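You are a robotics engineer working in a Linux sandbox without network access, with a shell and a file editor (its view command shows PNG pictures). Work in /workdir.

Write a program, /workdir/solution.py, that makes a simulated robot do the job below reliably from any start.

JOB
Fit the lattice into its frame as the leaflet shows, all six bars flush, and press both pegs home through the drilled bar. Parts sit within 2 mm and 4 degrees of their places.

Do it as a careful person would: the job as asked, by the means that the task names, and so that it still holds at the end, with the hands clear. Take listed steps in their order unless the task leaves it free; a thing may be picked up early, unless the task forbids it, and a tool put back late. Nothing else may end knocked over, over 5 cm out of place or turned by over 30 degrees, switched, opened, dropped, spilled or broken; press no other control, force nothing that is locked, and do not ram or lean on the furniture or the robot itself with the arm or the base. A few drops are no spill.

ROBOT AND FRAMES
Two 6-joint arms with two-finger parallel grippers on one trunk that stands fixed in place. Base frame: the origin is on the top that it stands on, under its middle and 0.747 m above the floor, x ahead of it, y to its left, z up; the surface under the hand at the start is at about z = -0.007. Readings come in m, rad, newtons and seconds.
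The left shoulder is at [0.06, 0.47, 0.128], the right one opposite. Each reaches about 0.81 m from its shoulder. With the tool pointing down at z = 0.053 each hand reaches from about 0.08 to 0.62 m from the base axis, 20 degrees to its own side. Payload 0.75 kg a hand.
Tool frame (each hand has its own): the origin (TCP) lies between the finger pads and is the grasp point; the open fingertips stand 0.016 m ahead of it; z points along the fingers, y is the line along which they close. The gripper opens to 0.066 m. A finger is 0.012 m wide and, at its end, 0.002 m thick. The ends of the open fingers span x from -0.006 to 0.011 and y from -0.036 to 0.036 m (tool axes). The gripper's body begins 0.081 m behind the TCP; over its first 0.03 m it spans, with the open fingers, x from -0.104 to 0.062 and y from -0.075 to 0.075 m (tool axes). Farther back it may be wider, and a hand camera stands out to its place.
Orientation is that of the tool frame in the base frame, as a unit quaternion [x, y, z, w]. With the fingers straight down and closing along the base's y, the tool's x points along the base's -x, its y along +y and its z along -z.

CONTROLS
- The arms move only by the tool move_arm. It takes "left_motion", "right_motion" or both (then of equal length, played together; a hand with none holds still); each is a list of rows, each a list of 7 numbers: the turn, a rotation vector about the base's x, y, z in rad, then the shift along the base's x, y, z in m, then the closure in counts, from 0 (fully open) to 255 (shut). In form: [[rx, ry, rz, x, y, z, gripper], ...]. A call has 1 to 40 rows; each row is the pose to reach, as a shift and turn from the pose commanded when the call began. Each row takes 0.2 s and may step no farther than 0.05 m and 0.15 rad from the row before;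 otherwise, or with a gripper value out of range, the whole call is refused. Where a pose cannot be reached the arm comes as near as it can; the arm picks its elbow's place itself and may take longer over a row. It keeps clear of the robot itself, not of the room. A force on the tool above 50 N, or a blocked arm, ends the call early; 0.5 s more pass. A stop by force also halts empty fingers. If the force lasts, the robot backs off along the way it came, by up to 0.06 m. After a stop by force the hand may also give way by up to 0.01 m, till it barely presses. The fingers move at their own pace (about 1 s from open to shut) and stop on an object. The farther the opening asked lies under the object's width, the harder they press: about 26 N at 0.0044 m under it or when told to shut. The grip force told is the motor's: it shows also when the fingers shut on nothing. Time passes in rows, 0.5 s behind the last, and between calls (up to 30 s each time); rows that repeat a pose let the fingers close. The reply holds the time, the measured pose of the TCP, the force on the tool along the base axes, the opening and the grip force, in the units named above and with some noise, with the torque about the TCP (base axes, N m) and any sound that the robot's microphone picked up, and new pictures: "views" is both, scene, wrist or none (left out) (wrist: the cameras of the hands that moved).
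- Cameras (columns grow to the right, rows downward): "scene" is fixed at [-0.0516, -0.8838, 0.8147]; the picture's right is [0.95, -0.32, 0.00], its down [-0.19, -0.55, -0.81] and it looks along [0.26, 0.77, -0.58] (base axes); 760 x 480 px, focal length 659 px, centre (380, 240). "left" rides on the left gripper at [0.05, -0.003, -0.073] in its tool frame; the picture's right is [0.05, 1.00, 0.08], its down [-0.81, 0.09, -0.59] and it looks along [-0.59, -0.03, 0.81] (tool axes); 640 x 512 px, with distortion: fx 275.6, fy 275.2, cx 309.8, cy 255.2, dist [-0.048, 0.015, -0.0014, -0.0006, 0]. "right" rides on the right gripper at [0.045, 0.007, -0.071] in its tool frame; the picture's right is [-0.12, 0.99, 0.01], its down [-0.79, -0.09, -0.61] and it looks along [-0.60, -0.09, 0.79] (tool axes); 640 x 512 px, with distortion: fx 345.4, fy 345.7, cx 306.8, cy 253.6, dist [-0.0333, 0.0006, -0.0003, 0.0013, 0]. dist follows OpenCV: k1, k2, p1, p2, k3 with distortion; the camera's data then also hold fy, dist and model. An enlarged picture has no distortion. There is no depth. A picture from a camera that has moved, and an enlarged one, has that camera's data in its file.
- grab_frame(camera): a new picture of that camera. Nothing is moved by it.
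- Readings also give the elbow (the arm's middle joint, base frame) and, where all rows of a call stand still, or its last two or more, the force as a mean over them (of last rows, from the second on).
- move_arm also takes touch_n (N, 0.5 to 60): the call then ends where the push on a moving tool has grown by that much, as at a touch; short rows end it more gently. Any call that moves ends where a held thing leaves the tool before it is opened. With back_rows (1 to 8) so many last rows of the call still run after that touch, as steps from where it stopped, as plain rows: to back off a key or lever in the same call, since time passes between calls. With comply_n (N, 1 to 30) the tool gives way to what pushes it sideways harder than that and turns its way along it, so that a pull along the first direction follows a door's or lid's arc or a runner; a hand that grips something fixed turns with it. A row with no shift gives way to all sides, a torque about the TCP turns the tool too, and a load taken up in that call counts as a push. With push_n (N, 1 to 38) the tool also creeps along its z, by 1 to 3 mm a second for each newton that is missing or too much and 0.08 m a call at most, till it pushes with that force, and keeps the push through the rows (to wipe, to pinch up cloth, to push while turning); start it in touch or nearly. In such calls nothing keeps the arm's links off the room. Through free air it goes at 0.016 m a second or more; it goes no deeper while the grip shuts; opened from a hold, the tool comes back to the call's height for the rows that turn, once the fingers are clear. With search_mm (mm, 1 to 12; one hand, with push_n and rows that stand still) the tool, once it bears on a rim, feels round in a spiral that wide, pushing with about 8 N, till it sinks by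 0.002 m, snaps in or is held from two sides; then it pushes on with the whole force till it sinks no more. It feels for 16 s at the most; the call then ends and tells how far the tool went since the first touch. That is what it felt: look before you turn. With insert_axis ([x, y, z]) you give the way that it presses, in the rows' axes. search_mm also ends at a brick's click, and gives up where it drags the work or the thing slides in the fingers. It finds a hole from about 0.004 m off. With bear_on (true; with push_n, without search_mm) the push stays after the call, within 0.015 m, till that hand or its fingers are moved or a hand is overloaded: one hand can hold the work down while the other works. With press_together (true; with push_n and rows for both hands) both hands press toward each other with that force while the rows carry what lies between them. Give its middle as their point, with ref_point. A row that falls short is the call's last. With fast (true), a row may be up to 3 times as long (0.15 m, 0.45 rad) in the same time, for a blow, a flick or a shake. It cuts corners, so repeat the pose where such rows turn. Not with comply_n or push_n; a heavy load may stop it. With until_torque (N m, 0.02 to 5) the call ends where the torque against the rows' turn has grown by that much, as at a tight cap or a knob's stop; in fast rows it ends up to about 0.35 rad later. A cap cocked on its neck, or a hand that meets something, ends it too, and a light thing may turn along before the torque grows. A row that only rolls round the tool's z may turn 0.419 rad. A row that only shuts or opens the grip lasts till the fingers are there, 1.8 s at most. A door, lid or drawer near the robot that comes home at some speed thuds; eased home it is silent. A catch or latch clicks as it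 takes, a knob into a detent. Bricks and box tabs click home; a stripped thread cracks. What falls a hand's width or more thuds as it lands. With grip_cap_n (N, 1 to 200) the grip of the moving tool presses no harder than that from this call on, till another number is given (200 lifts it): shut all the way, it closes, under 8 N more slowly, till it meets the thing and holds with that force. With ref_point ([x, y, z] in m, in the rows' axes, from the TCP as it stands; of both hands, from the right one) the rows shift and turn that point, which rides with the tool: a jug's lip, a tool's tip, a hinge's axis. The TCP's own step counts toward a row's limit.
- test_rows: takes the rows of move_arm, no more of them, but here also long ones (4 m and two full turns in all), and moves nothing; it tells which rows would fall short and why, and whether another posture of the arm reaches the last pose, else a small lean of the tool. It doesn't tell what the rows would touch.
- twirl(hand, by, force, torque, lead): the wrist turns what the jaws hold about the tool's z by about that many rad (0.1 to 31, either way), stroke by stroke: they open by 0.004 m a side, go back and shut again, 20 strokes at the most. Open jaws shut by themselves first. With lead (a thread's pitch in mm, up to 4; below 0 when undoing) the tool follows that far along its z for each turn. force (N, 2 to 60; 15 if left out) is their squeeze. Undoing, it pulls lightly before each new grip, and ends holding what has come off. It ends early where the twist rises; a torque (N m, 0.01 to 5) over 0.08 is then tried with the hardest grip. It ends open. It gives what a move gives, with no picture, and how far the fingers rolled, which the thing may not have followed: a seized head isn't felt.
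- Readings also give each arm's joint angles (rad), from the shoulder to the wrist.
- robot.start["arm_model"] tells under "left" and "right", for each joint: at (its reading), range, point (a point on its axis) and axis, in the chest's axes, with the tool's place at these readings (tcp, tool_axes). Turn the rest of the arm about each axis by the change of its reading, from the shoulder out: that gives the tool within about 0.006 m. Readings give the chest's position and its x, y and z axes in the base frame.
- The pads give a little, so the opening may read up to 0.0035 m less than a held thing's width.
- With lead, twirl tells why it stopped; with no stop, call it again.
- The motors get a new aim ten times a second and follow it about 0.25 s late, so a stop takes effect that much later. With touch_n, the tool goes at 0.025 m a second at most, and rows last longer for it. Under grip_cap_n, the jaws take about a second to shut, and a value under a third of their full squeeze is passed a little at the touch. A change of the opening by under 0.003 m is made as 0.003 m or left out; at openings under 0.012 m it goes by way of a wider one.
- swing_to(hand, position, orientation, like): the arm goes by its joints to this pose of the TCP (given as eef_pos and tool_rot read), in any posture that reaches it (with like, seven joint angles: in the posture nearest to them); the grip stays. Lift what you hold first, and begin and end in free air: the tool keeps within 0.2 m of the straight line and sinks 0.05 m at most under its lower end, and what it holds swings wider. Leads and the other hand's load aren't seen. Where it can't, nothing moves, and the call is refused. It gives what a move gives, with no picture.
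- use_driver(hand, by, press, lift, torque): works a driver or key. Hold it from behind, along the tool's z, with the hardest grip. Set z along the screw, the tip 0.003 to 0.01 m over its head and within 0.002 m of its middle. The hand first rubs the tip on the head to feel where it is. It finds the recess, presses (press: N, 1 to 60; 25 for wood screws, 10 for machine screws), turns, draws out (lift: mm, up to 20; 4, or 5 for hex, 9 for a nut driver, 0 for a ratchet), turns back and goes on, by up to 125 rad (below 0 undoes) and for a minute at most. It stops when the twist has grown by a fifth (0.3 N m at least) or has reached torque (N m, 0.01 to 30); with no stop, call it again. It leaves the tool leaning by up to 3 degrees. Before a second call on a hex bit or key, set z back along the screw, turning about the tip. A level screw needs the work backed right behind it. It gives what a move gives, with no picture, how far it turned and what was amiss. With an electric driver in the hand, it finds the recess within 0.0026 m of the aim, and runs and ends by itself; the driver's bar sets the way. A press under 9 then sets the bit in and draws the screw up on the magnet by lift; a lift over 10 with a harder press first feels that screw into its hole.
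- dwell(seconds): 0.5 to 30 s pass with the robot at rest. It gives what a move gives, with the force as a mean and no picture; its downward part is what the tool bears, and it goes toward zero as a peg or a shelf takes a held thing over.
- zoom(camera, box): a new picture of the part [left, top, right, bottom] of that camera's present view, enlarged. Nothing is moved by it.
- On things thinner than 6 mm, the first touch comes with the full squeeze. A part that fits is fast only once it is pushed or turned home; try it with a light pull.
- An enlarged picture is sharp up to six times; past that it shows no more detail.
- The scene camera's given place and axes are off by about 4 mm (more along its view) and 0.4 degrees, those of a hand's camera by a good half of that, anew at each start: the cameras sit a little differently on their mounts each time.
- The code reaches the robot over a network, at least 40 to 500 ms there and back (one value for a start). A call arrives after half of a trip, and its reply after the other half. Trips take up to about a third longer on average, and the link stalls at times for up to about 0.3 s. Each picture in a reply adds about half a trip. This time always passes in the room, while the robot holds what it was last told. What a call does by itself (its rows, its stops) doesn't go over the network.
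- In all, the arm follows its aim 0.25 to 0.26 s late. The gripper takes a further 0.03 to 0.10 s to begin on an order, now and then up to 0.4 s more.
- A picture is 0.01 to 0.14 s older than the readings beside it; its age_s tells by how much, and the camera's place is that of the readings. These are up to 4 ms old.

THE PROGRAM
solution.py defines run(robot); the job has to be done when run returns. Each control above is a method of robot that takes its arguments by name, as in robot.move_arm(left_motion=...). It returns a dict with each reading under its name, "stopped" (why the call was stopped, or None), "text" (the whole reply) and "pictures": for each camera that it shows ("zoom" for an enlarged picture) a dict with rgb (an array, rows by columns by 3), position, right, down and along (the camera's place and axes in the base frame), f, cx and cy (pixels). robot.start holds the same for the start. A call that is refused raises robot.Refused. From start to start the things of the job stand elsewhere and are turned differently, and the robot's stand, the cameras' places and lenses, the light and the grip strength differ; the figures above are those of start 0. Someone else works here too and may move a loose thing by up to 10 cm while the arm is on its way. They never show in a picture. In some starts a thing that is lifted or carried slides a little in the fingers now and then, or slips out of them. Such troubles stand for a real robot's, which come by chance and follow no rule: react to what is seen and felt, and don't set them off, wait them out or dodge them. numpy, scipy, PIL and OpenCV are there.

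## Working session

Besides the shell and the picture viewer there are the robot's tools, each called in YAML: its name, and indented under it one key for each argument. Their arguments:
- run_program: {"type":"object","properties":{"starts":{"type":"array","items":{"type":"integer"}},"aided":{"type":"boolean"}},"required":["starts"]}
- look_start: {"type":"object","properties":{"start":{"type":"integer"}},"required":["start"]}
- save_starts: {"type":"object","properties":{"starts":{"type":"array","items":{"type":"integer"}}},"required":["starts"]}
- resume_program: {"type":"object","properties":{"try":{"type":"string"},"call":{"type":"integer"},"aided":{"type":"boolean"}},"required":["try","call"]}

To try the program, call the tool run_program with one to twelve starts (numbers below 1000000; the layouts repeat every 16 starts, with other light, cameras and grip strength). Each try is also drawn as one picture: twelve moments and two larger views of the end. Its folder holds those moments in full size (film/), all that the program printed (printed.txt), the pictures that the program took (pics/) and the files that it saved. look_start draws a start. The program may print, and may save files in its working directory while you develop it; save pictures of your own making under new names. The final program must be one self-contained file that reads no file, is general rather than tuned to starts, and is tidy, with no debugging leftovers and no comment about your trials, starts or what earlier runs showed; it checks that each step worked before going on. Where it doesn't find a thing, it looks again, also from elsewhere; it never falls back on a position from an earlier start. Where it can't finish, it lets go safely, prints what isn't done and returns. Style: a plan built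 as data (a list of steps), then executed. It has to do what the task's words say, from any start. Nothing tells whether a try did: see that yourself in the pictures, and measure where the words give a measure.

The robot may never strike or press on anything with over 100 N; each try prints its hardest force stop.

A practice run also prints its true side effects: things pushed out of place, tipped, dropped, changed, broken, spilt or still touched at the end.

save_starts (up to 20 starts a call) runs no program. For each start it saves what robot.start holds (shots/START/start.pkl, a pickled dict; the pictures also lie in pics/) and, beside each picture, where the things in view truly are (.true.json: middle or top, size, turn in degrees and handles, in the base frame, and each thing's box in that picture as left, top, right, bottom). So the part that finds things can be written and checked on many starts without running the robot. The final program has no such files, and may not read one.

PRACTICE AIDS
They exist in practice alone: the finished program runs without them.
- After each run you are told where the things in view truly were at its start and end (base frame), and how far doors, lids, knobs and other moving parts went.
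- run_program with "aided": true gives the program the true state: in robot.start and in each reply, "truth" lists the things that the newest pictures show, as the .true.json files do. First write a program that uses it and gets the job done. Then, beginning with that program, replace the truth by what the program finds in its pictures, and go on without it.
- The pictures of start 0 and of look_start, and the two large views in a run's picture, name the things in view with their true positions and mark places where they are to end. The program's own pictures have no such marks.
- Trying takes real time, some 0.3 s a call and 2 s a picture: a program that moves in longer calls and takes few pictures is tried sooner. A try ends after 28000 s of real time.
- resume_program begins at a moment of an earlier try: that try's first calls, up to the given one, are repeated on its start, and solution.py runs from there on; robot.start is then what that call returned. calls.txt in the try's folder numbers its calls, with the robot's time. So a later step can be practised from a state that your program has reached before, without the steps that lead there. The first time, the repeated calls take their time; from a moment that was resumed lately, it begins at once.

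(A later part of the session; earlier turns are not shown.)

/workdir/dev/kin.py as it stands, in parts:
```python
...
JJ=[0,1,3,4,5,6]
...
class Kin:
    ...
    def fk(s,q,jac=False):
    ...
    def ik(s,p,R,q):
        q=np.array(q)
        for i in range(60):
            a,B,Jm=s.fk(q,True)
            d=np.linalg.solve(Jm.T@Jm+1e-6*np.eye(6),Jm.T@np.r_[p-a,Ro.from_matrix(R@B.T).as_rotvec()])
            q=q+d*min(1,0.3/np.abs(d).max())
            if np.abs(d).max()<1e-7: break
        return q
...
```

View /workdir/v/a.png

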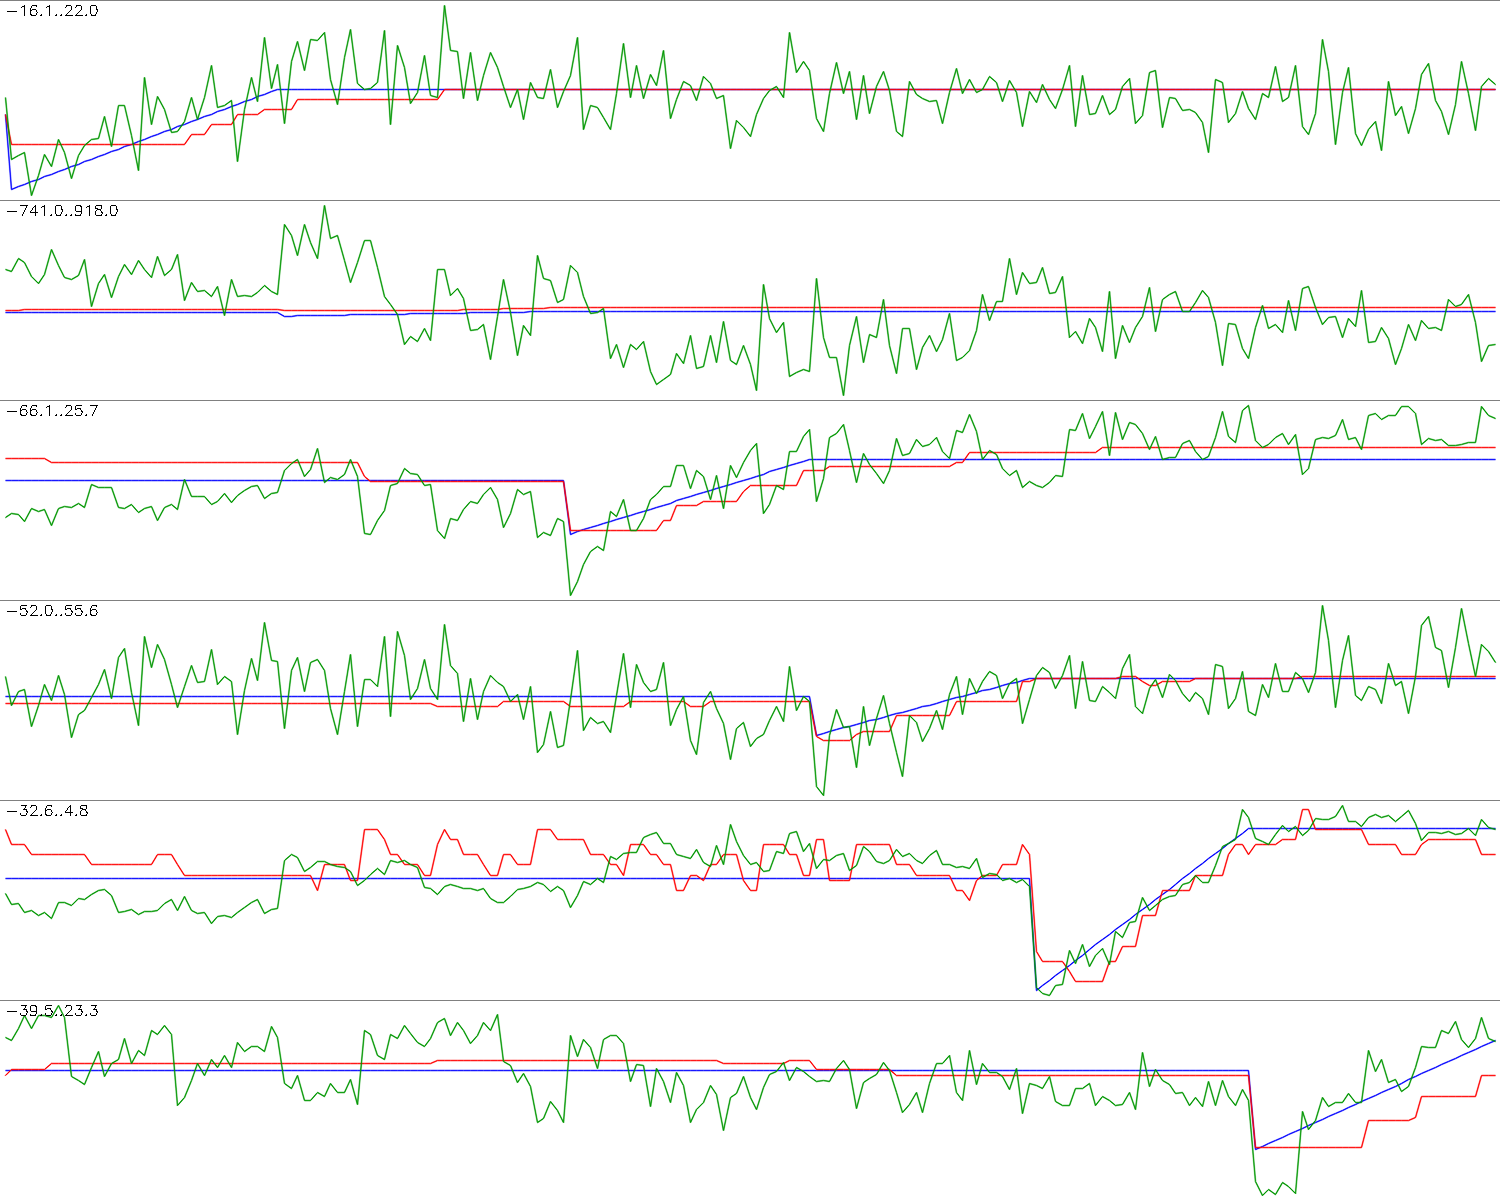

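```bash
cd /workdir; cat > dev/an6.py <<'EOF'
import pickle,sys
from kin import *
np.set_printoptions(precision=2,suppress=True,linewidth=250)
for run in sys.argv[1:]:
  L=pickle.load(open(run+'/log.pkl','rb'))
  for h in ('left','right'):
    K=Kin(L[0][2],h); Q=[];C=[];W=[];p=None
    for n,kw,o in L[1:]:
        if n=='swing_to' and kw['hand']==h: p=np.array(kw['position']);R=Ro.from_quat(kw['orientation']).as_matrix()
        elif n=='move_arm' and h+'_motion' in kw and p is not None: r=kw[h+'_motion'][-1];p=p+r[3:6];R=Ro.from_rotvec(r[:3]).as_matrix()@R
        else: continue
        q=np.array(o[h+'_joint angles'])[JJ]; Q.append(q); C.append(K.ik(p,R,q)); W.append(np.r_[o[h+'_ft_force'],o[h+'_torque']])
    if len(Q)<5: continue
    Q,C,W=map(np.array,(Q,C,W))
    if len(Q)>100:
        m=slice(2,230)
        A=np.vstack([np.c_[np.linalg.inv(K.fk(q,True)[2].T)*(q-c),np.eye(6)] for q,c in zip(Q[m],C[m])]).reshape(-1,6,12)
        for nm,sl in (('force',slice(0,3)),('torque',slice(3,6))):
            x=np.linalg.lstsq(A[:,sl].reshape(-1,12),W[m][:,sl].ravel(),rcond=None)[0]
            print(run,h,nm,x,(A[:,sl]@x-W[m][:,sl]).std(0))
    if '005_start7' in run:
        for i in range(len(Q)-(18 if h=='left' else 22),len(Q)):
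            print(Q[i],np.sign(Q[i]-Q[i-1]).astype(int),((Q[i]-C[i])*1e3).round(),K.fk(Q[i],True)[2][2,1:5])
EOF
python3 dev/an6.py runs/004_start7 runs/005_start23 runs/005_start7
```

```text
runs/004_start7 left force [ 60.3  127.23 113.24 523.52 -88.99  -0.35  -1.41   2.28   4.33   0.     0.     0.  ] [1.15 1.87 0.99]
runs/004_start7 left torque [-18.51  -1.52   7.57   0.78   0.61  11.26   0.    -0.     0.     0.08   0.02   0.02] [0.05 0.06 0.05]
runs/005_start23 left force [  23.75  182.17   68.16  601.45 -179.26    3.47   -3.22    5.05    2.52    0.      0.      0.  ] [1.7  2.74 1.74]
runs/005_start23 left torque [-18.99  -3.4    6.59  -2.48  -2.81   3.32  -0.     0.     0.     0.1    0.05   0.02] [0.07 0.06 0.07]
runs/005_start7 left force [  34.86  146.96   59.81  328.27 -168.05   -1.02   -2.56    3.83    2.      0.      0.      0.  ] [1.41 2.37 1.66]
runs/005_start7 left torque [10.51 -6.71  1.58 -8.28  0.77  5.   -0.    0.    0.    0.11  0.02  0.03] [0.07 0.07 0.07]
[1.04 0.5  1.45 0.02 1.24 1.03] [0 0 0 0 0 0] [ -4.  15.  16.   6. -11. -17.] [-0.47 -0.27  0.    0.01]
[0.98 0.61 0.89 0.24 1.77 1.3 ] [-1  1 -1  1  1  1] [ -1.   1.  40.   2. -16. -16.] [-0.5  -0.27  0.05  0.02]
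[0.72 0.35 1.36 0.54 1.52 0.84] [-1 -1  1  1 -1 -1] [-6. 24. 17. -1. -7. -1.] [-0.44 -0.28  0.1   0.02]
[0.79 0.36 1.25 0.43 1.62 0.78] [ 1  1 -1 -1  1 -1] [-10.   6.  23.   4.  -0.  -3.] [-0.44 -0.28  0.08  0.02]
[ 1.19  0.2   1.5  -0.05  1.35  1.03] [ 1 -1  1 -1 -1  1] [-7. 21. 16.  8. -7. -7.] [-0.43 -0.32 -0.01 -0.02]
[1.08 0.29 1.37 0.04 1.48 0.72] [-1  1 -1  1  1 -1] [ -1.   1.  35.   2. -10.  -0.] [-0.44 -0.3   0.01  0.  ]
[0.78 0.18 1.59 0.38 1.36 0.17] [-1 -1  1  1 -1 -1] [-6. 26.  9. -1. -0. -4.] [-0.41 -0.3   0.07  0.  ]
[0.83 0.02 1.74 0.28 1.27 0.07] [ 1 -1  1 -1 -1 -1] [-12.  29.   5.   3.   6.  -4.] [-0.38 -0.32  0.05 -0.02]
[0.92 0.04 1.62 0.14 1.41 0.04] [ 1  1 -1 -1  1 -1] [-11.   4.  28.   2.  -2.   1.] [-0.38 -0.31  0.03 -0.02]
[ 1.03  0.64  0.73 -0.02  2.03 -0.04] [ 1  1 -1 -1  1 -1] [-9.  1. 35.  2. -9.  6.] [-0.47 -0.24 -0.    0.05]
[ 0.71  0.18  1.5   0.28  1.5  -0.54] [-1 -1  1  1 -1 -1] [-3. 28.  9. -7. -2.  2.] [-0.4  -0.29  0.05  0.01]
[ 0.77  0.4   1.19  0.2   1.71 -0.61] [ 1  1 -1 -1  1 -1] [-12.   4.  28.  -4.  -2.  -3.] [-0.44 -0.27  0.04  0.03]
[ 1.03  0.37  1.13 -0.11  1.75 -0.56] [ 1 -1 -1 -1  1  1] [-7. 29. 24.  1. -3. -8.] [-0.44 -0.28 -0.02  0.02]
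[ 0.77  0.1   1.73  0.21  1.17 -1.04] [-1 -1  1  1 -1 -1] [-3. 29.  2. -5.  7. -2.] [-0.41 -0.32  0.04 -0.03]
[ 0.74  0.03  1.74  0.19  1.18 -1.23] [-1 -1  1 -1  1 -1] [-4. 27.  6. -0.  0. -5.] [-0.4  -0.33  0.03 -0.04]
[ 0.9   0.45  1.02 -0.03  1.74 -1.18] [ 1  1 -1 -1  1  1] [ -8.   3.  39.  -0. -13.   1.] [-0.47 -0.29 -0.01  0.01]
[ 0.91  0.26  1.35 -0.05  1.44 -1.33] [ 1 -1  1 -1 -1 -1] [-8. 30.  9. -0. -0.  5.] [-0.45 -0.32 -0.01 -0.02]
[ 0.28 -0.34  1.87 -0.    1.63  0.27] [-1 -1  1  1  1  1] [ -0.  14.   9.  -2.  -8. -12.] [-0.25 -0.3  -0.    0.  ]
[1.18 0.25 1.42 0.09 1.14 1.51] [ 1  1 -1  1 -1  1] [ -7.   8.  18.   6.   2. -10.] [-0.5  -0.36  0.02 -0.07]
[1.02 0.84 0.33 0.32 1.95 1.33] [-1  1 -1  1  1 -1] [  40.  -10.    0.  -28. -105.   96.] [-0.54 -0.28  0.05 -0.01]
[ 1.28  0.62  0.79 -0.05  1.68  1.31] [ 1 -1  1 -1 -1 -1] [  54. -275.  600.  -57. -396.   78.] [-0.53 -0.31 -0.01 -0.01]
[0.85 0.38 1.35 0.53 1.34 0.66] [-1 -1  1  1 -1 -1] [  17. -152.  335.   14. -266.  -10.] [-0.48 -0.31  0.1  -0.01]
[ 1.28  0.51  0.99 -0.07  1.58  0.96] [ 1  1 -1 -1  1  1] [  40. -272.  545.  -13. -375.   94.] [-0.51 -0.31 -0.01 -0.01]
[0.89 0.43 1.26 0.45 1.41 0.37] [-1 -1  1  1 -1 -1] [   4. -169.  355.   49. -271.  -18.] [-0.49 -0.31  0.09 -0.01]
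[1.02 0.12 1.63 0.27 1.14 0.29] [ 1 -1  1 -1 -1 -1] [  -0. -108.  238.   73. -207.    6.] [-0.44 -0.35  0.05 -0.05]
[1.11 0.83 0.41 0.11 2.   0.32] [ 1  1 -1 -1  1  1] [ -10.  -21.    0.  105. -133.  117.] [-0.52 -0.26  0.02  0.02]
[1.03 0.66 0.75 0.19 1.82 0.1 ] [-1 -1  1  1 -1 -1] [ -26. -291.  600.  123. -419.   75.] [-0.51 -0.28  0.04  0.02]
[ 0.82  0.04  1.81  0.47  1.09 -0.52] [-1 -1  1  1 -1 -1] [ -66. -119.  267.  219. -156. -116.] [-0.41 -0.33  0.08 -0.03]
[ 0.89  0.78  0.53  0.35  2.   -0.27] [ 1  1 -1 -1  1  1] [ -57. -292.  600.  170. -360.   65.] [-0.51 -0.25  0.06  0.03]
[ 0.84  0.4   1.37  0.41  1.37 -0.75] [-1 -1  1  1 -1 -1] [ -61. -105.  289.  196. -142.  -59.] [-0.47 -0.3   0.08  0.  ]
[ 1.21  0.36  1.2  -0.12  1.55 -0.48] [ 1 -1 -1 -1  1  1] [ -39. -159.  312.  189. -177.   70.] [-0.47 -0.31 -0.02 -0.01]
[ 0.89  0.27  1.54  0.3   1.2  -1.05] [-1 -1  1  1 -1 -1] [-68. -52. 164. 216. -26. -81.] [-0.46 -0.32  0.05 -0.02]
[ 1.11  0.3   1.37 -0.04  1.34 -0.91] [ 1  1 -1 -1  1  1] [-55. -95. 183. 206. -57. -12.] [-0.47 -0.32 -0.01 -0.03]
[ 0.8   0.27  1.55  0.4   1.2  -1.55] [-1 -1  1  1 -1 -1] [-63. -11.  92. 183.  86. -80.] [-0.46 -0.32  0.07 -0.02]
[0.82 0.04 1.9  0.36 1.4  0.82] [ 1 -1  1 -1  1  1] [  18. -198.  290.   -7. -266.   52.] [-0.32 -0.24  0.07  0.04]
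[ 1.03  0.24  1.69 -0.08  1.62 -0.42] [ 1  1 -1 -1  1 -1] [ -57. -129.  207.  160. -139.   56.] [-0.33 -0.2  -0.01  0.08]
[ 0.78  0.55  1.2  -0.18  1.76 -0.69] [-1  1 -1 -1  1 -1] [ -61. -146.  276.  186. -140.   94.] [-0.43 -0.22 -0.03  0.07]
[ 0.59  0.02  2.12  0.05  1.14 -0.92] [-1 -1  1  1 -1 -1] [-120.  -51.  119.  190.  -40. -123.] [-0.29 -0.22  0.01  0.03]
[ 0.79 -0.2   2.37  0.08  1.1  -0.74] [ 1 -1  1  1 -1  1] [-134.  -85.  144.  192.  -70. -142.] [-0.22 -0.22  0.01  0.03]
[-0.97 -0.65  1.95  0.2   1.87 -0.85] [-1 -1 -1  1  1 -1] [-451.  -37.   81.  199.  -13. -332.] [-0.15 -0.28  0.04  0.01]
```

```bash
cd /workdir && ls -la . dev runs && cat dev/log.py dev/kin.py dev/util.py
```

```text
.:
total 40
drwxr-xr-x  8 agent agent 4096 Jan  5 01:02 .
drwxr-xr-x 22 root  root  4096 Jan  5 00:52 ..
drwxr-xr-x  2 agent agent 4096 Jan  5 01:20 dev
drwxr-xr-x  2 agent agent 4096 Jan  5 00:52 pics
drwxr-xr-x  8 agent agent 4096 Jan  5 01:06 runs
drwxr-xr-x 38 agent agent 4096 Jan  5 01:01 shots
-rw-r--r--  1 agent agent 5230 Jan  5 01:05 solution.py
drwxr-xr-x  3 agent agent 4096 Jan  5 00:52 start0
drwxr-xr-x  2 agent agent 4096 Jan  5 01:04 v

dev:
total 84
drwxr-xr-x 2 agent agent  4096 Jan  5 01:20 .
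drwxr-xr-x 8 agent agent  4096 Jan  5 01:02 ..
-rw-r--r-- 1 agent agent  1377 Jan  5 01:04 an1.py
-rw-r--r-- 1 agent agent   898 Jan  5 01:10 an2.py
-rw-r--r-- 1 agent agent  1057 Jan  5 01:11 an3.py
-rw-r--r-- 1 agent agent   935 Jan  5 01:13 an4.py
-rw-r--r-- 1 agent agent  1715 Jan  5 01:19 an5.py
-rw-r--r-- 1 agent agent  1311 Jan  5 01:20 an6.py
-rw-r--r-- 1 agent agent  1545 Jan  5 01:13 cal1.py
-rw-r--r-- 1 agent agent  1827 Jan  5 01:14 cal2.py
-rw-r--r-- 1 agent agent  1867 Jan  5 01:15 cal3.py
-rw-r--r-- 1 agent agent  3332 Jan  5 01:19 cal4.py
-rw-r--r-- 1 agent agent  2195 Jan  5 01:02 exp1.py
-rw-r--r-- 1 agent agent  2202 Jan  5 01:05 exp2.py
-rw-r--r-- 1 agent agent  2098 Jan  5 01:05 kin.py
-rw-r--r-- 1 agent agent   930 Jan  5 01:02 log.py
-rw-r--r-- 1 agent agent   624 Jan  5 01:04 mont.py
-rw-r--r-- 1 agent agent  1037 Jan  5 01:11 util.py
-rw-r--r-- 1 agent agent 11487 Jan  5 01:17 vis.py

runs:
total 32
drwxr-xr-x 8 agent agent 4096 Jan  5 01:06 .
drwxr-xr-x 8 agent agent 4096 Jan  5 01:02 ..
drwxr-xr-x 4 agent agent 4096 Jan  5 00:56 002_start7
drwxr-xr-x 4 agent agent 4096 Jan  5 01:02 004_start23
drwxr-xr-x 4 agent agent 4096 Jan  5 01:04 004_start7
drwxr-xr-x 4 agent agent 4096 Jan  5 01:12 005_start23
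drwxr-xr-x 4 agent agent 4096 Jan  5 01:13 005_start39
drwxr-xr-x 4 agent agent 4096 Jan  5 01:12 005_start7
import pickle, numpy as np
class Logged:
    def __init__(self, robot):
        self._r = robot; self.start = robot.start; self.Refused = robot.Refused
        self.log = [('start', {}, self._strip(robot.start))]
    def _strip(self, r):
        o = {k: v for k, v in r.items() if k != 'pictures'}
        o['pictures'] = {c: {k: v for k, v in p.items() if k != 'rgb'} for c, p in r.get('pictures', {}).items()}
        return o
    def note(self, tag, **kw):
        self.log.append(('note', dict(tag=tag, **kw), {}))
    def save(self):
        pickle.dump(self.log, open('log.pkl', 'wb'))
    def __getattr__(self, name):
        f = getattr(self._r, name)
        def g(**kw):
            try:
                r = f(**kw)
            except self.Refused as e:
                self.log.append((name, kw, {'refused': str(e)})); raise
            self.log.append((name, kw, self._strip(r)))
            return r
        return g
import numpy as np
from scipy.spatial.transform import Rotation as Ro
DOWN=np.diag([-1.,1,-1])
JJ=[0,1,3,4,5,6]
def ori(yaw,pitch=0,roll=0): return Ro.from_euler('ZYX',[yaw,pitch,roll],degrees=True).as_matrix()@DOWN
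class Kin:
    def __init__(s,start,h):
        s.M=start['arm_model'][h]; s.h=h; s.c=np.array([0,0,0.128])
    def fk(s,q,jac=False):
        M=s.M;R=np.eye(3);t=np.zeros(3);ax=[];pt=[]
        for k,j in enumerate(JJ):
            a=np.array(M['axis'][j]);a/=np.linalg.norm(a);p=np.array(M['point'][j])
            ax.append(R@a);pt.append(R@p+t)
            Rj=Ro.from_rotvec(a*(q[k]-M['at'][j])).as_matrix()
            t=t+R@(p-Rj@p);R=R@Rj
        p=R@M['tcp']+t; Rt=R@Ro.from_matrix(np.array(M['tool_axes']).T).as_matrix()
        if jac: return p+s.c,Rt,np.array([np.r_[np.cross(a,p-c),a] for a,c in zip(ax,pt)]).T
        return p+s.c,Rt
    def ik(s,p,R,q):
        q=np.array(q)
        for i in range(60):
            a,B,Jm=s.fk(q,True)
            d=np.linalg.solve(Jm.T@Jm+1e-6*np.eye(6),Jm.T@np.r_[p-a,Ro.from_matrix(R@B.T).as_rotvec()])
            q=q+d*min(1,0.3/np.abs(d).max())
            if np.abs(d).max()<1e-7: break
        return q
class A(Kin):
    def __init__(s,r,h):
        Kin.__init__(s,r.start,h); s.r=r;s.g=0
        s.p=np.array(r.start[h+'_eef_pos']); s.R=Ro.from_quat(r.start[h+'_tool_rot']).as_matrix(); s.o=r.start
    def swing(s,p,R):
        s.o=o=s.r.swing_to(hand=s.h,position=list(map(float,p)),orientation=Ro.from_matrix(R).as_quat().tolist()); s.p=np.array(p,float);s.R=R; return o
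    def go(s,p,R=None,step=0.03,hold=1,**kw):
        R=s.R if R is None else R
        d=np.array(p)-s.p; w=Ro.from_matrix(R@s.R.T).as_rotvec()
        n=max(1,int(np.ceil(max(np.linalg.norm(d)/step,np.linalg.norm(w)/0.12))))
        rows=[[*(w*i/n),*(d*i/n),s.g] for i in list(range(1,n+1))+[n]*hold]
        s.o=o=s.r.move_arm(**{s.h+'_motion':np.array(rows).tolist()},**kw); s.p=np.array(p,float);s.R=R
        if o['stopped']: print('STOP',o['stopped'])
        return o
    def qc(s): return s.ik(s.p,s.R,np.array(s.o[s.h+'_joint angles'])[JJ])
import glob, json, pickle, os
from PIL import Image
import numpy as np, cv2
np.set_printoptions(precision=2, suppress=True, linewidth=220)
def loadpic(f):
    p = json.load(open(f[:-4] + '.json')); p['rgb'] = np.array(Image.open(f).convert('RGB')); p['file']=f
    return p
def loadrun(run):
    L = pickle.load(open(run + '/log.pkl', 'rb'))
    files = {c: sorted(glob.glob(f'{run}/pics/*_{c}.png'), key=lambda f:int(os.path.basename(f).split('_')[0])) for c in ('left', 'right', 'scene', 'zoom')}
    for n, kw, o in L:
        for c, p in o.get('pictures', {}).items():
            p['file'] = files[c].pop(0) if files[c] else None
    return L
def withrgb(p): return dict(p, rgb=np.array(Image.open(p['file']).convert('RGB')))
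def dots(img, uv, col=(0, 255, 0), k=2):
    for u in uv: cv2.circle(img, tuple(int(x) for x in (((u + 0.5) * k - 0.5) * 16).round()), 16, col, -1, cv2.LINE_AA, 4)
    return img
def big(view, k=2): return cv2.resize(view.rgb.clip(0, 255).astype(np.uint8), None, fx=k, fy=k, interpolation=cv2.INTER_CUBIC)
```

```bash
cd /workdir && cat dev/vis.py && cat dev/exp2.py
```

```text
import itertools
import cv2
import numpy as np
from scipy.spatial.transform import Rotation

def turn(v): return cv2.Rodrigues(np.asarray(v, float))[0]
def turn_of(R): return Rotation.from_matrix(R).as_rotvec()
def pose(R=np.eye(3), p=(0, 0, 0)):
    T = np.eye(4); T[:3, :3], T[:3, 3] = R, p
    return T
def flat(x, y, z, yaw=0.0): return pose(turn([0, 0, yaw]), [x, y, z])
def inv(T): return pose(T[:3, :3].T, -T[:3, :3].T @ T[:3, 3])
def apply(T, P): return np.asarray(P) @ T[:3, :3].T + T[:3, 3]
def nudged(T, d): return pose(turn(d[3:6]) @ T[:3, :3], T[:3, 3] + d[:3])
def gap(A, B): return np.r_[A[:3, 3] - B[:3, 3], turn_of(A[:3, :3] @ B[:3, :3].T)]
def unit(v): return v / (np.linalg.norm(v, axis=-1, keepdims=True) + 1e-12)

class Shape:
    """A box with box-shaped cuts, as points along its edges."""
    def __init__(self, half, cuts, spacing=0.003, counts=None):
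        half = np.array(half)
        cuts = np.clip(np.array(cuts, float).reshape(-1, 2, 3), -half, half)
        self.half = half
        ticks = [np.unique(np.r_[-half[a], half[a], cuts[:, :, a].ravel()].round(10)) for a in range(3)]
        mids = np.stack(np.meshgrid(*[(t[1:] + t[:-1]) / 2 for t in ticks], indexing='ij'), -1)
        solid = np.ones(mids.shape[:3], bool)
        for lo, hi in cuts:
            solid &= ~((mids > lo) & (mids < hi)).all(-1)
        self.boxes = np.array([[[ticks[a][c[a] + e] for a in range(3)] for e in (0, 1)] for c in np.argwhere(solid)])
        solid = np.pad(solid, 1)
        rows, eye, self.counts = [], np.eye(3), []
        for a, b, c in ((0, 1, 2), (1, 2, 0), (2, 0, 1)):
            cells = solid.transpose(a, b, c)
            for i, j, k in itertools.product(range(len(ticks[a]) - 1), range(len(ticks[b])), range(len(ticks[c]))):
                around = cells[i + 1, j:j + 2, k:k + 2]
                if around.sum() != 1: continue
                sb, sc = 1 - 2 * np.argwhere(around)[0]
                lo, hi = ticks[a][i:i + 2]
                n = max(1, round((hi - lo) / spacing)) if counts is None else counts[len(self.counts)]
                self.counts.append(n)
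                for s in lo + (np.arange(n) + 0.5) * (hi - lo) / n:
                    rows.append([s * eye[a] + ticks[b][j] * eye[b] + ticks[c][k] * eye[c], eye[a], sb * eye[b], sc * eye[c]])
        self.points, self.along, self.face1, self.face2 = np.array(rows).transpose(1, 0, 2)
        self.spacing = spacing

def hidden(boxes, eye, points, slack=0.0003):
    """Which points have one of the boxes between them and the eye."""
    ray = eye - points
    length = np.linalg.norm(ray, axis=1, keepdims=True)
    scale = length / np.where(np.abs(ray) < 1e-9, 1e-9, ray)
    near, far = np.full((len(points), len(boxes)), slack), np.repeat(length, len(boxes), 1)
    for a in range(3):
        t0, t1 = [(boxes[None, :, e, a] - points[:, a, None]) * scale[:, a, None] for e in (0, 1)]
        near, far = np.maximum(near, np.minimum(t0, t1)), np.minimum(far, np.maximum(t0, t1))
    return (far > near).any(1)

G0 = dict(W=0.0634, H=0.0975, F=0.0761, P=0.229, N=0.0652, D=0.0484, lap=0.0768, NB=0.0652, NP=0.0652, DB=0.0499, DL=0.0499, DP=0.0480, bev=0.0)
def make(kind, L, G=G0, counts=None, spacing=0.003):
    g = {k: v * L for k, v in G.items()}
    h = g['H'] / 2; xs = (-g['P'], 0, g['P'])
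    if kind == 'frame':
        i = L / 2 - g['F']; n = g['N'] / 2
        cuts = [[(-i, -i, -1), (i, i, 1)]] + [[(x - n, -1, h - g['D']), (x + n, 1, 1)] for x in xs] + [[(-1, x - n, h - g['D']), (1, x + n, 1)] for x in xs]
        S = Shape([L / 2, L / 2, h], cuts, spacing, counts)
    else:
        e = L / 2 - g['lap']
        cuts = [[(e, -1, -1), (1, 1, g['DL'] - h+1e-7)], [(-1, -1, -1), (-e, 1, g['DL'] - h+1e-7)]]
        if kind == 'pale': cuts += [[(x - g['NP'] / 2, -1, h - g['DP']), (x + g['NP'] / 2, 1, 1)] for x in xs]
        else: cuts += [[(x - g['NB'] / 2, -1, -1), (x + g['NB'] / 2, 1, g['DB'] - h)] for x in xs]
        S = Shape([L / 2, g['W'] / 2, h], cuts, spacing, counts)
    S.brown = kind in ('brown', 'drilled'); S.kind = kind
    return S

class View:
    def __init__(self, pic):
        self.rgb = np.asarray(pic['rgb'])[..., :3].astype(np.float32)
        self.read = pose(Rotation.from_matrix(np.column_stack([pic['right'], pic['down'], pic['along']])).as_matrix(), pic['position'])
        self.pose = self.read.copy()
        self.focal = np.array([pic['f'], pic.get('fy', pic['f'])])
        self.centre = np.array([pic['cx'], pic['cy']]) - 0.5
        self.dist = np.asarray(pic.get('dist', np.zeros(5)), float)
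        self.size = np.array(self.rgb.shape[1::-1])
        soft = cv2.GaussianBlur(self.rgb, (0, 0), 1.0)
        top = soft.max(2)
        black = (top < 0.36 * np.percentile(top, 75)) & (top - soft.min(2) < 8 + 0.25 * top)
        black = cv2.morphologyEx(black.astype(np.uint8), cv2.MORPH_OPEN, np.ones((7, 7)))
        self.black = black.astype(np.float32)
    def project(self, P):
        c = apply(inv(self.pose), P)
        depth = np.maximum(c[..., 2], 1e-3)
        x, y = c[..., 0] / depth, c[..., 1] / depth
        k1, k2, p1, p2, k3 = self.dist
        r = np.minimum(x * x + y * y, 3.0)
        uv = np.stack([x * k + 2 * p1 * x * y + p2 * (r + 2 * x * x), y * k + p1 * (r + 2 * y * y) + 2 * p2 * x * y], -1)
        return uv * self.focal + self.centre
    def inside(self, uv, margin=2):
        return ((uv > margin) & (uv < self.size - 1 - margin)).all(-1)
    def sample(self, uv, img=None):
        img = self.rgb if img is None else img
        m = uv.reshape(len(uv), -1, 2).astype(np.float32)
        return cv2.remap(img, m, None, cv2.INTER_LINEAR, borderMode=cv2.BORDER_REPLICATE).reshape(uv.shape[:-1] + img.shape[2:])


LIGHT = np.array([0.3, 0.35, 0.35]); RED = np.array([1.0, -0.4, -0.6])

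def visible(shape, T, view, others=()):
    eye = apply(inv(T), view.pose[:3, 3])
    ray = unit(eye - shape.points)
    f1, f2 = (ray * shape.face1).sum(1), (ray * shape.face2).sum(1)
    P = apply(T, shape.points)
    ok = (np.maximum(f1, f2) > 0.12) & view.inside(view.project(P))
    if shape.kind == 'frame': ok &= shape.points[:, 2] > -shape.half[2] + 1e-4
    idx = np.flatnonzero(ok)
    idx = idx[~hidden(shape.boxes, eye, shape.points[idx])]
    for s, S in others:
        idx = idx[~hidden(s.boxes, apply(inv(S), view.pose[:3, 3]), apply(inv(S), P[idx]))]
    return idx

def edge_normals(shape, T, view, idx):
    """n points into the better seen face (the upper one where that is seen)."""
    P = apply(T, shape.points[idx])
    uv = view.project(P)
    along, a, b = [x[idx] @ T[:3, :3].T for x in (shape.along, shape.face1, shape.face2)]
    ray = unit(view.pose[:3, 3] - P)
    fa, fb = (ray * a).sum(1), (ray * b).sum(1)
    swap = (fb + 2 * (b[:, 2] > 0.7) * (fb > 0) > fa + 2 * (a[:, 2] > 0.7) * (fa > 0))[:, None]
    main, other = np.where(swap, b, a), np.where(swap, a, b)
    t = view.project(P + shape.spacing * 0.3 * along) - uv
    n = unit(t[:, ::-1] * [1, -1])
    n *= np.sign(((view.project(P - 0.001 * other) - uv) * n).sum(1) + 1e-9)[:, None]
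    up, crease = main[:, 2] > 0.7, np.minimum(fa, fb)
    if shape.brown:
        cue = np.outer(up & (crease > 0.1), LIGHT) + np.outer(crease < 0.1, RED)
    else:
        cue = np.outer(up, LIGHT)
    return P, uv, t, n, cue

def edge_hits(view, uv, t, n, cue, reach, keep=3, floor=2.5):
    step = 0.5 if reach < 8 else 1.0
    s = np.arange(-np.ceil(reach) - 2, np.ceil(reach) + 2.01, step)
    grid = uv[:, None, None] + s[:, None, None] * n[:, None, None] + np.linspace(-1, 1, 5)[:, None] * t[:, None, None]
    prof = view.sample(grid).mean(2)
    x = np.arange(-round(2 / step), round(2 / step) + 1) * step
    k = x * np.exp(-x * x / (2 * 0.7 ** 2)); k /= (k * x).sum()
    g = cv2.filter2D(prof, -1, k[None].astype(np.float32), borderType=cv2.BORDER_REPLICATE)
    m = np.sqrt((g * g).mean(2) + 2 * g.var(2))
    ok = ((g / (prof + 12) * cue[:, None]).sum(2) >= 0) & (view.sample(grid[:, :, 2] + 2 * n[:, None], view.black) < 0.5)
    a, b, c = m[:, :-2], m[:, 1:-1], m[:, 2:]
    peak = np.where((b > a) & (b >= c) & (b > floor) & (np.abs(s[1:-1]) <= reach) & ok[:, 1:-1], b, 0)
    off = s[1:-1] + step * 0.5 * (a - c) / np.minimum(a - 2 * b + c, -1e-6)
    best = np.argsort(-peak, 1)[:, :keep]
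    w = np.take_along_axis(peak, best, 1)
    w = w * (w > 0.25 * w[:, :1])
    return np.where(w > 0, np.take_along_axis(off, best, 1), 0), w

def fit(shape, T, views, spread, reaches=(0.006, 0.003, 0.0015, 0.001), others=(), prior=None):
    prior = T if prior is None else prior
    hold = np.diag(1 / np.asarray(spread, float) ** 2)
    for reach in reaches:
        data = []
        for v in views:
            idx = visible(shape, T, v, others)
            if len(idx) < 3: continue
            P, uv, t, n, cue = edge_normals(shape, T, v, idx)
            grad = np.stack([((v.project(P + 1e-5 * e) - uv) * n).sum(1) / 1e-5 for e in np.eye(3)], 1)
            px = np.linalg.norm(grad, axis=1)
            R = np.maximum(reach * px, 1.8)
            off, w = edge_hits(v, uv, t, n, cue, np.percentile(R, 80))
            data.append((np.c_[grad, np.cross(P - T[:3, 3], grad)], off, w, R, v.sample((uv + 2 * n)[:, None], v.black)[:, 0] < 0.5, idx, uv, n))
        if not data: return T, None, 0, data
        J, off, w, R, clear = [np.concatenate(x) for x in list(zip(*data))[:5]]
        trust = w / (w + 6)
        d = np.zeros(6); d0 = gap(prior, T)
        for frac in (0.6, 0.5, 0.4, 0.3, 0.3, 0.3):
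            sig = frac * R
            like = trust * np.exp(-0.5 * ((off - (J @ d)[:, None]) / sig[:, None]) ** 2)
            k = like.argmax(1)[:, None]
            o, l = np.take_along_axis(off, k, 1)[:, 0], np.take_along_axis(like, k, 1)[:, 0]
            wt = l / sig ** 2 / 4
            info = J.T @ (J * wt[:, None]) + hold
            d = np.linalg.solve(info, J.T @ (wt * o) + hold @ d0)
        T = nudged(T, d)
    res = o - J @ d
    good = (l > 0.1)
    return T, np.linalg.inv(info), good.sum() / max((clear | good).sum(), 1), dict(data=data, o=o, l=l, rms=np.sqrt((res[good] ** 2).mean()) if good.any() else 9)

def slide(shape, T, view, reach, yaws=(0,), others=()):
    """Coarse: best shift in the picture and turn about z."""
    log = cv2.GaussianBlur(np.log(view.rgb + 12), (0, 0), 2.0)
    free = 1 - cv2.dilate(view.black, np.ones((9, 9)))
    f = (log @ (RED if shape.brown else LIGHT)).astype(np.float32)
    gx, gy = cv2.Sobel(f, -1, 1, 0) * free, cv2.Sobel(f, -1, 0, 1) * free
    depth = apply(inv(view.pose), T[:3, 3])[2]
    r = int(reach * view.focal[0] / depth)
    maps = [np.pad(np.tanh((gx * np.cos(a) + gy * np.sin(a)) / 0.8), r) for a in np.arange(16) * np.pi / 8]
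    best = (-1,)
    for y in yaws:
        S = nudged(T, np.array([0, 0, 0, 0, 0, y]))
        idx = visible(shape, S, view, others)[::2]
        if not len(idx): continue
        P, uv, t, n, cue = edge_normals(shape, S, view, idx)
        use = cue[:, 0] == (RED if shape.brown else LIGHT)[0]
        b = np.round(np.arctan2(n[:, 1], n[:, 0]) / np.pi * 8).astype(int) % 16
        if not use.any(): continue
        acc = sum(maps[k][v:v + 2 * r + 1, u:u + 2 * r + 1] for k, (u, v) in zip(b[use], uv[use].round().astype(int))) / use.sum()
        j = np.unravel_index(acc.argmax(), acc.shape)
        if acc[j] > best[0]:
            best = (acc[j], nudged(S, np.r_[view.pose[:3, :2] @ ((np.array(j[::-1]) - r) * depth / view.focal), 0, 0, 0]))
    return best
def zoomat(r,cam,pic,P,half):
    d=np.array(P)-pic['position']; z=d@pic['along']
    u=pic['cx']+pic['f']*(d@pic['right'])/z; v=pic['cy']+pic['f']*(d@pic['down'])/z
    H,W=pic['rgb'].shape[:2]; h=half*pic['f']/z
    return r.zoom(camera=cam,box=[int(max(0,u-h)),int(max(0,v-h*H/W)),int(min(W,u+h)),int(min(H,v+h*H/W))])
def run(robot):
    r=Logged(robot)
    try:
        a=A(r,'left'); b=A(r,'right')
        b.go([0.3,-0.4,0.25],ori(0)); b.swing([0.3,-0.4,0.25],ori(0))
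        a.go([0.3,0.2,0.25],ori(0))
        o=a.swing([0.30,0.10,0.15],ori(0))
        o=a.go([0.30,0.06,0.07])
        for j,(st,n) in enumerate([(0.0005,30),(0.001,32),(0.001,26),(0.001,22),(0.001,22),(0.001,26)]):
            r.note('joint',j=j)
            for sg,m,f in ((-1,1,n),(1,n+10,1)):
                for i in range(m):
                    q=a.qc(); q[j]+=sg*st*f
                    a.go(*a.fk(q),hold=0)
            r.dwell(seconds=3)
        r.note('views')
        rng=np.random.default_rng(1)
        C=np.array([0.317,0.042,0.01])
        for arm,sg,other in ((a,1,b),(b,-1,a)):
            other.go([0.3,-0.4*sg,0.25],ori(0))
            for i in range(16):
                yaw=-sg*(-20+i*10); pitch=rng.uniform(-5,25); roll=rng.uniform(-15,15)
                R=Ro.from_euler('x',-sg*12,degrees=True).as_matrix()@ori(yaw,pitch,roll); d=R@np.array([-0.42,0,0.9]); cam=C-d*rng.uniform(0.25,0.32)
                p=cam-R@[0.05,0,-0.073]
                p[0]=np.clip(p[0],0.2,0.36)
                arm.go(p,R,hold=2,views='wrist')
        r.note('close')
        b.go([0.25,-0.17,0.15],ori(0,30))
        for p,yaw,pitch in [([0.27,-0.17,0.13],90,30),([0.42,-0.17,0.13],90,30),([0.32,-0.28,0.08],90,10),([0.23,-0.28,0.08],90,10)]:
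            o=b.go(p,ori(yaw,pitch),hold=2,views='wrist')
            r.zoom(camera='right',box=[190,60,450,268]); r.zoom(camera='right',box=[190,240,450,448])
        b.go([0.2,-0.55,0.3],ori(0))
        sc=r.start['pictures']['scene']
        zoomat(r,'scene',sc,C,0.2)
        for dx in (-1,0,1):
            for dy in (-1,0,1):
                if dx or dy: zoomat(r,'scene',sc,C+Ro.from_euler('z',8,degrees=True).apply([dx*0.1,dy*0.1,0]),0.075)
    finally:
        r.save()
```

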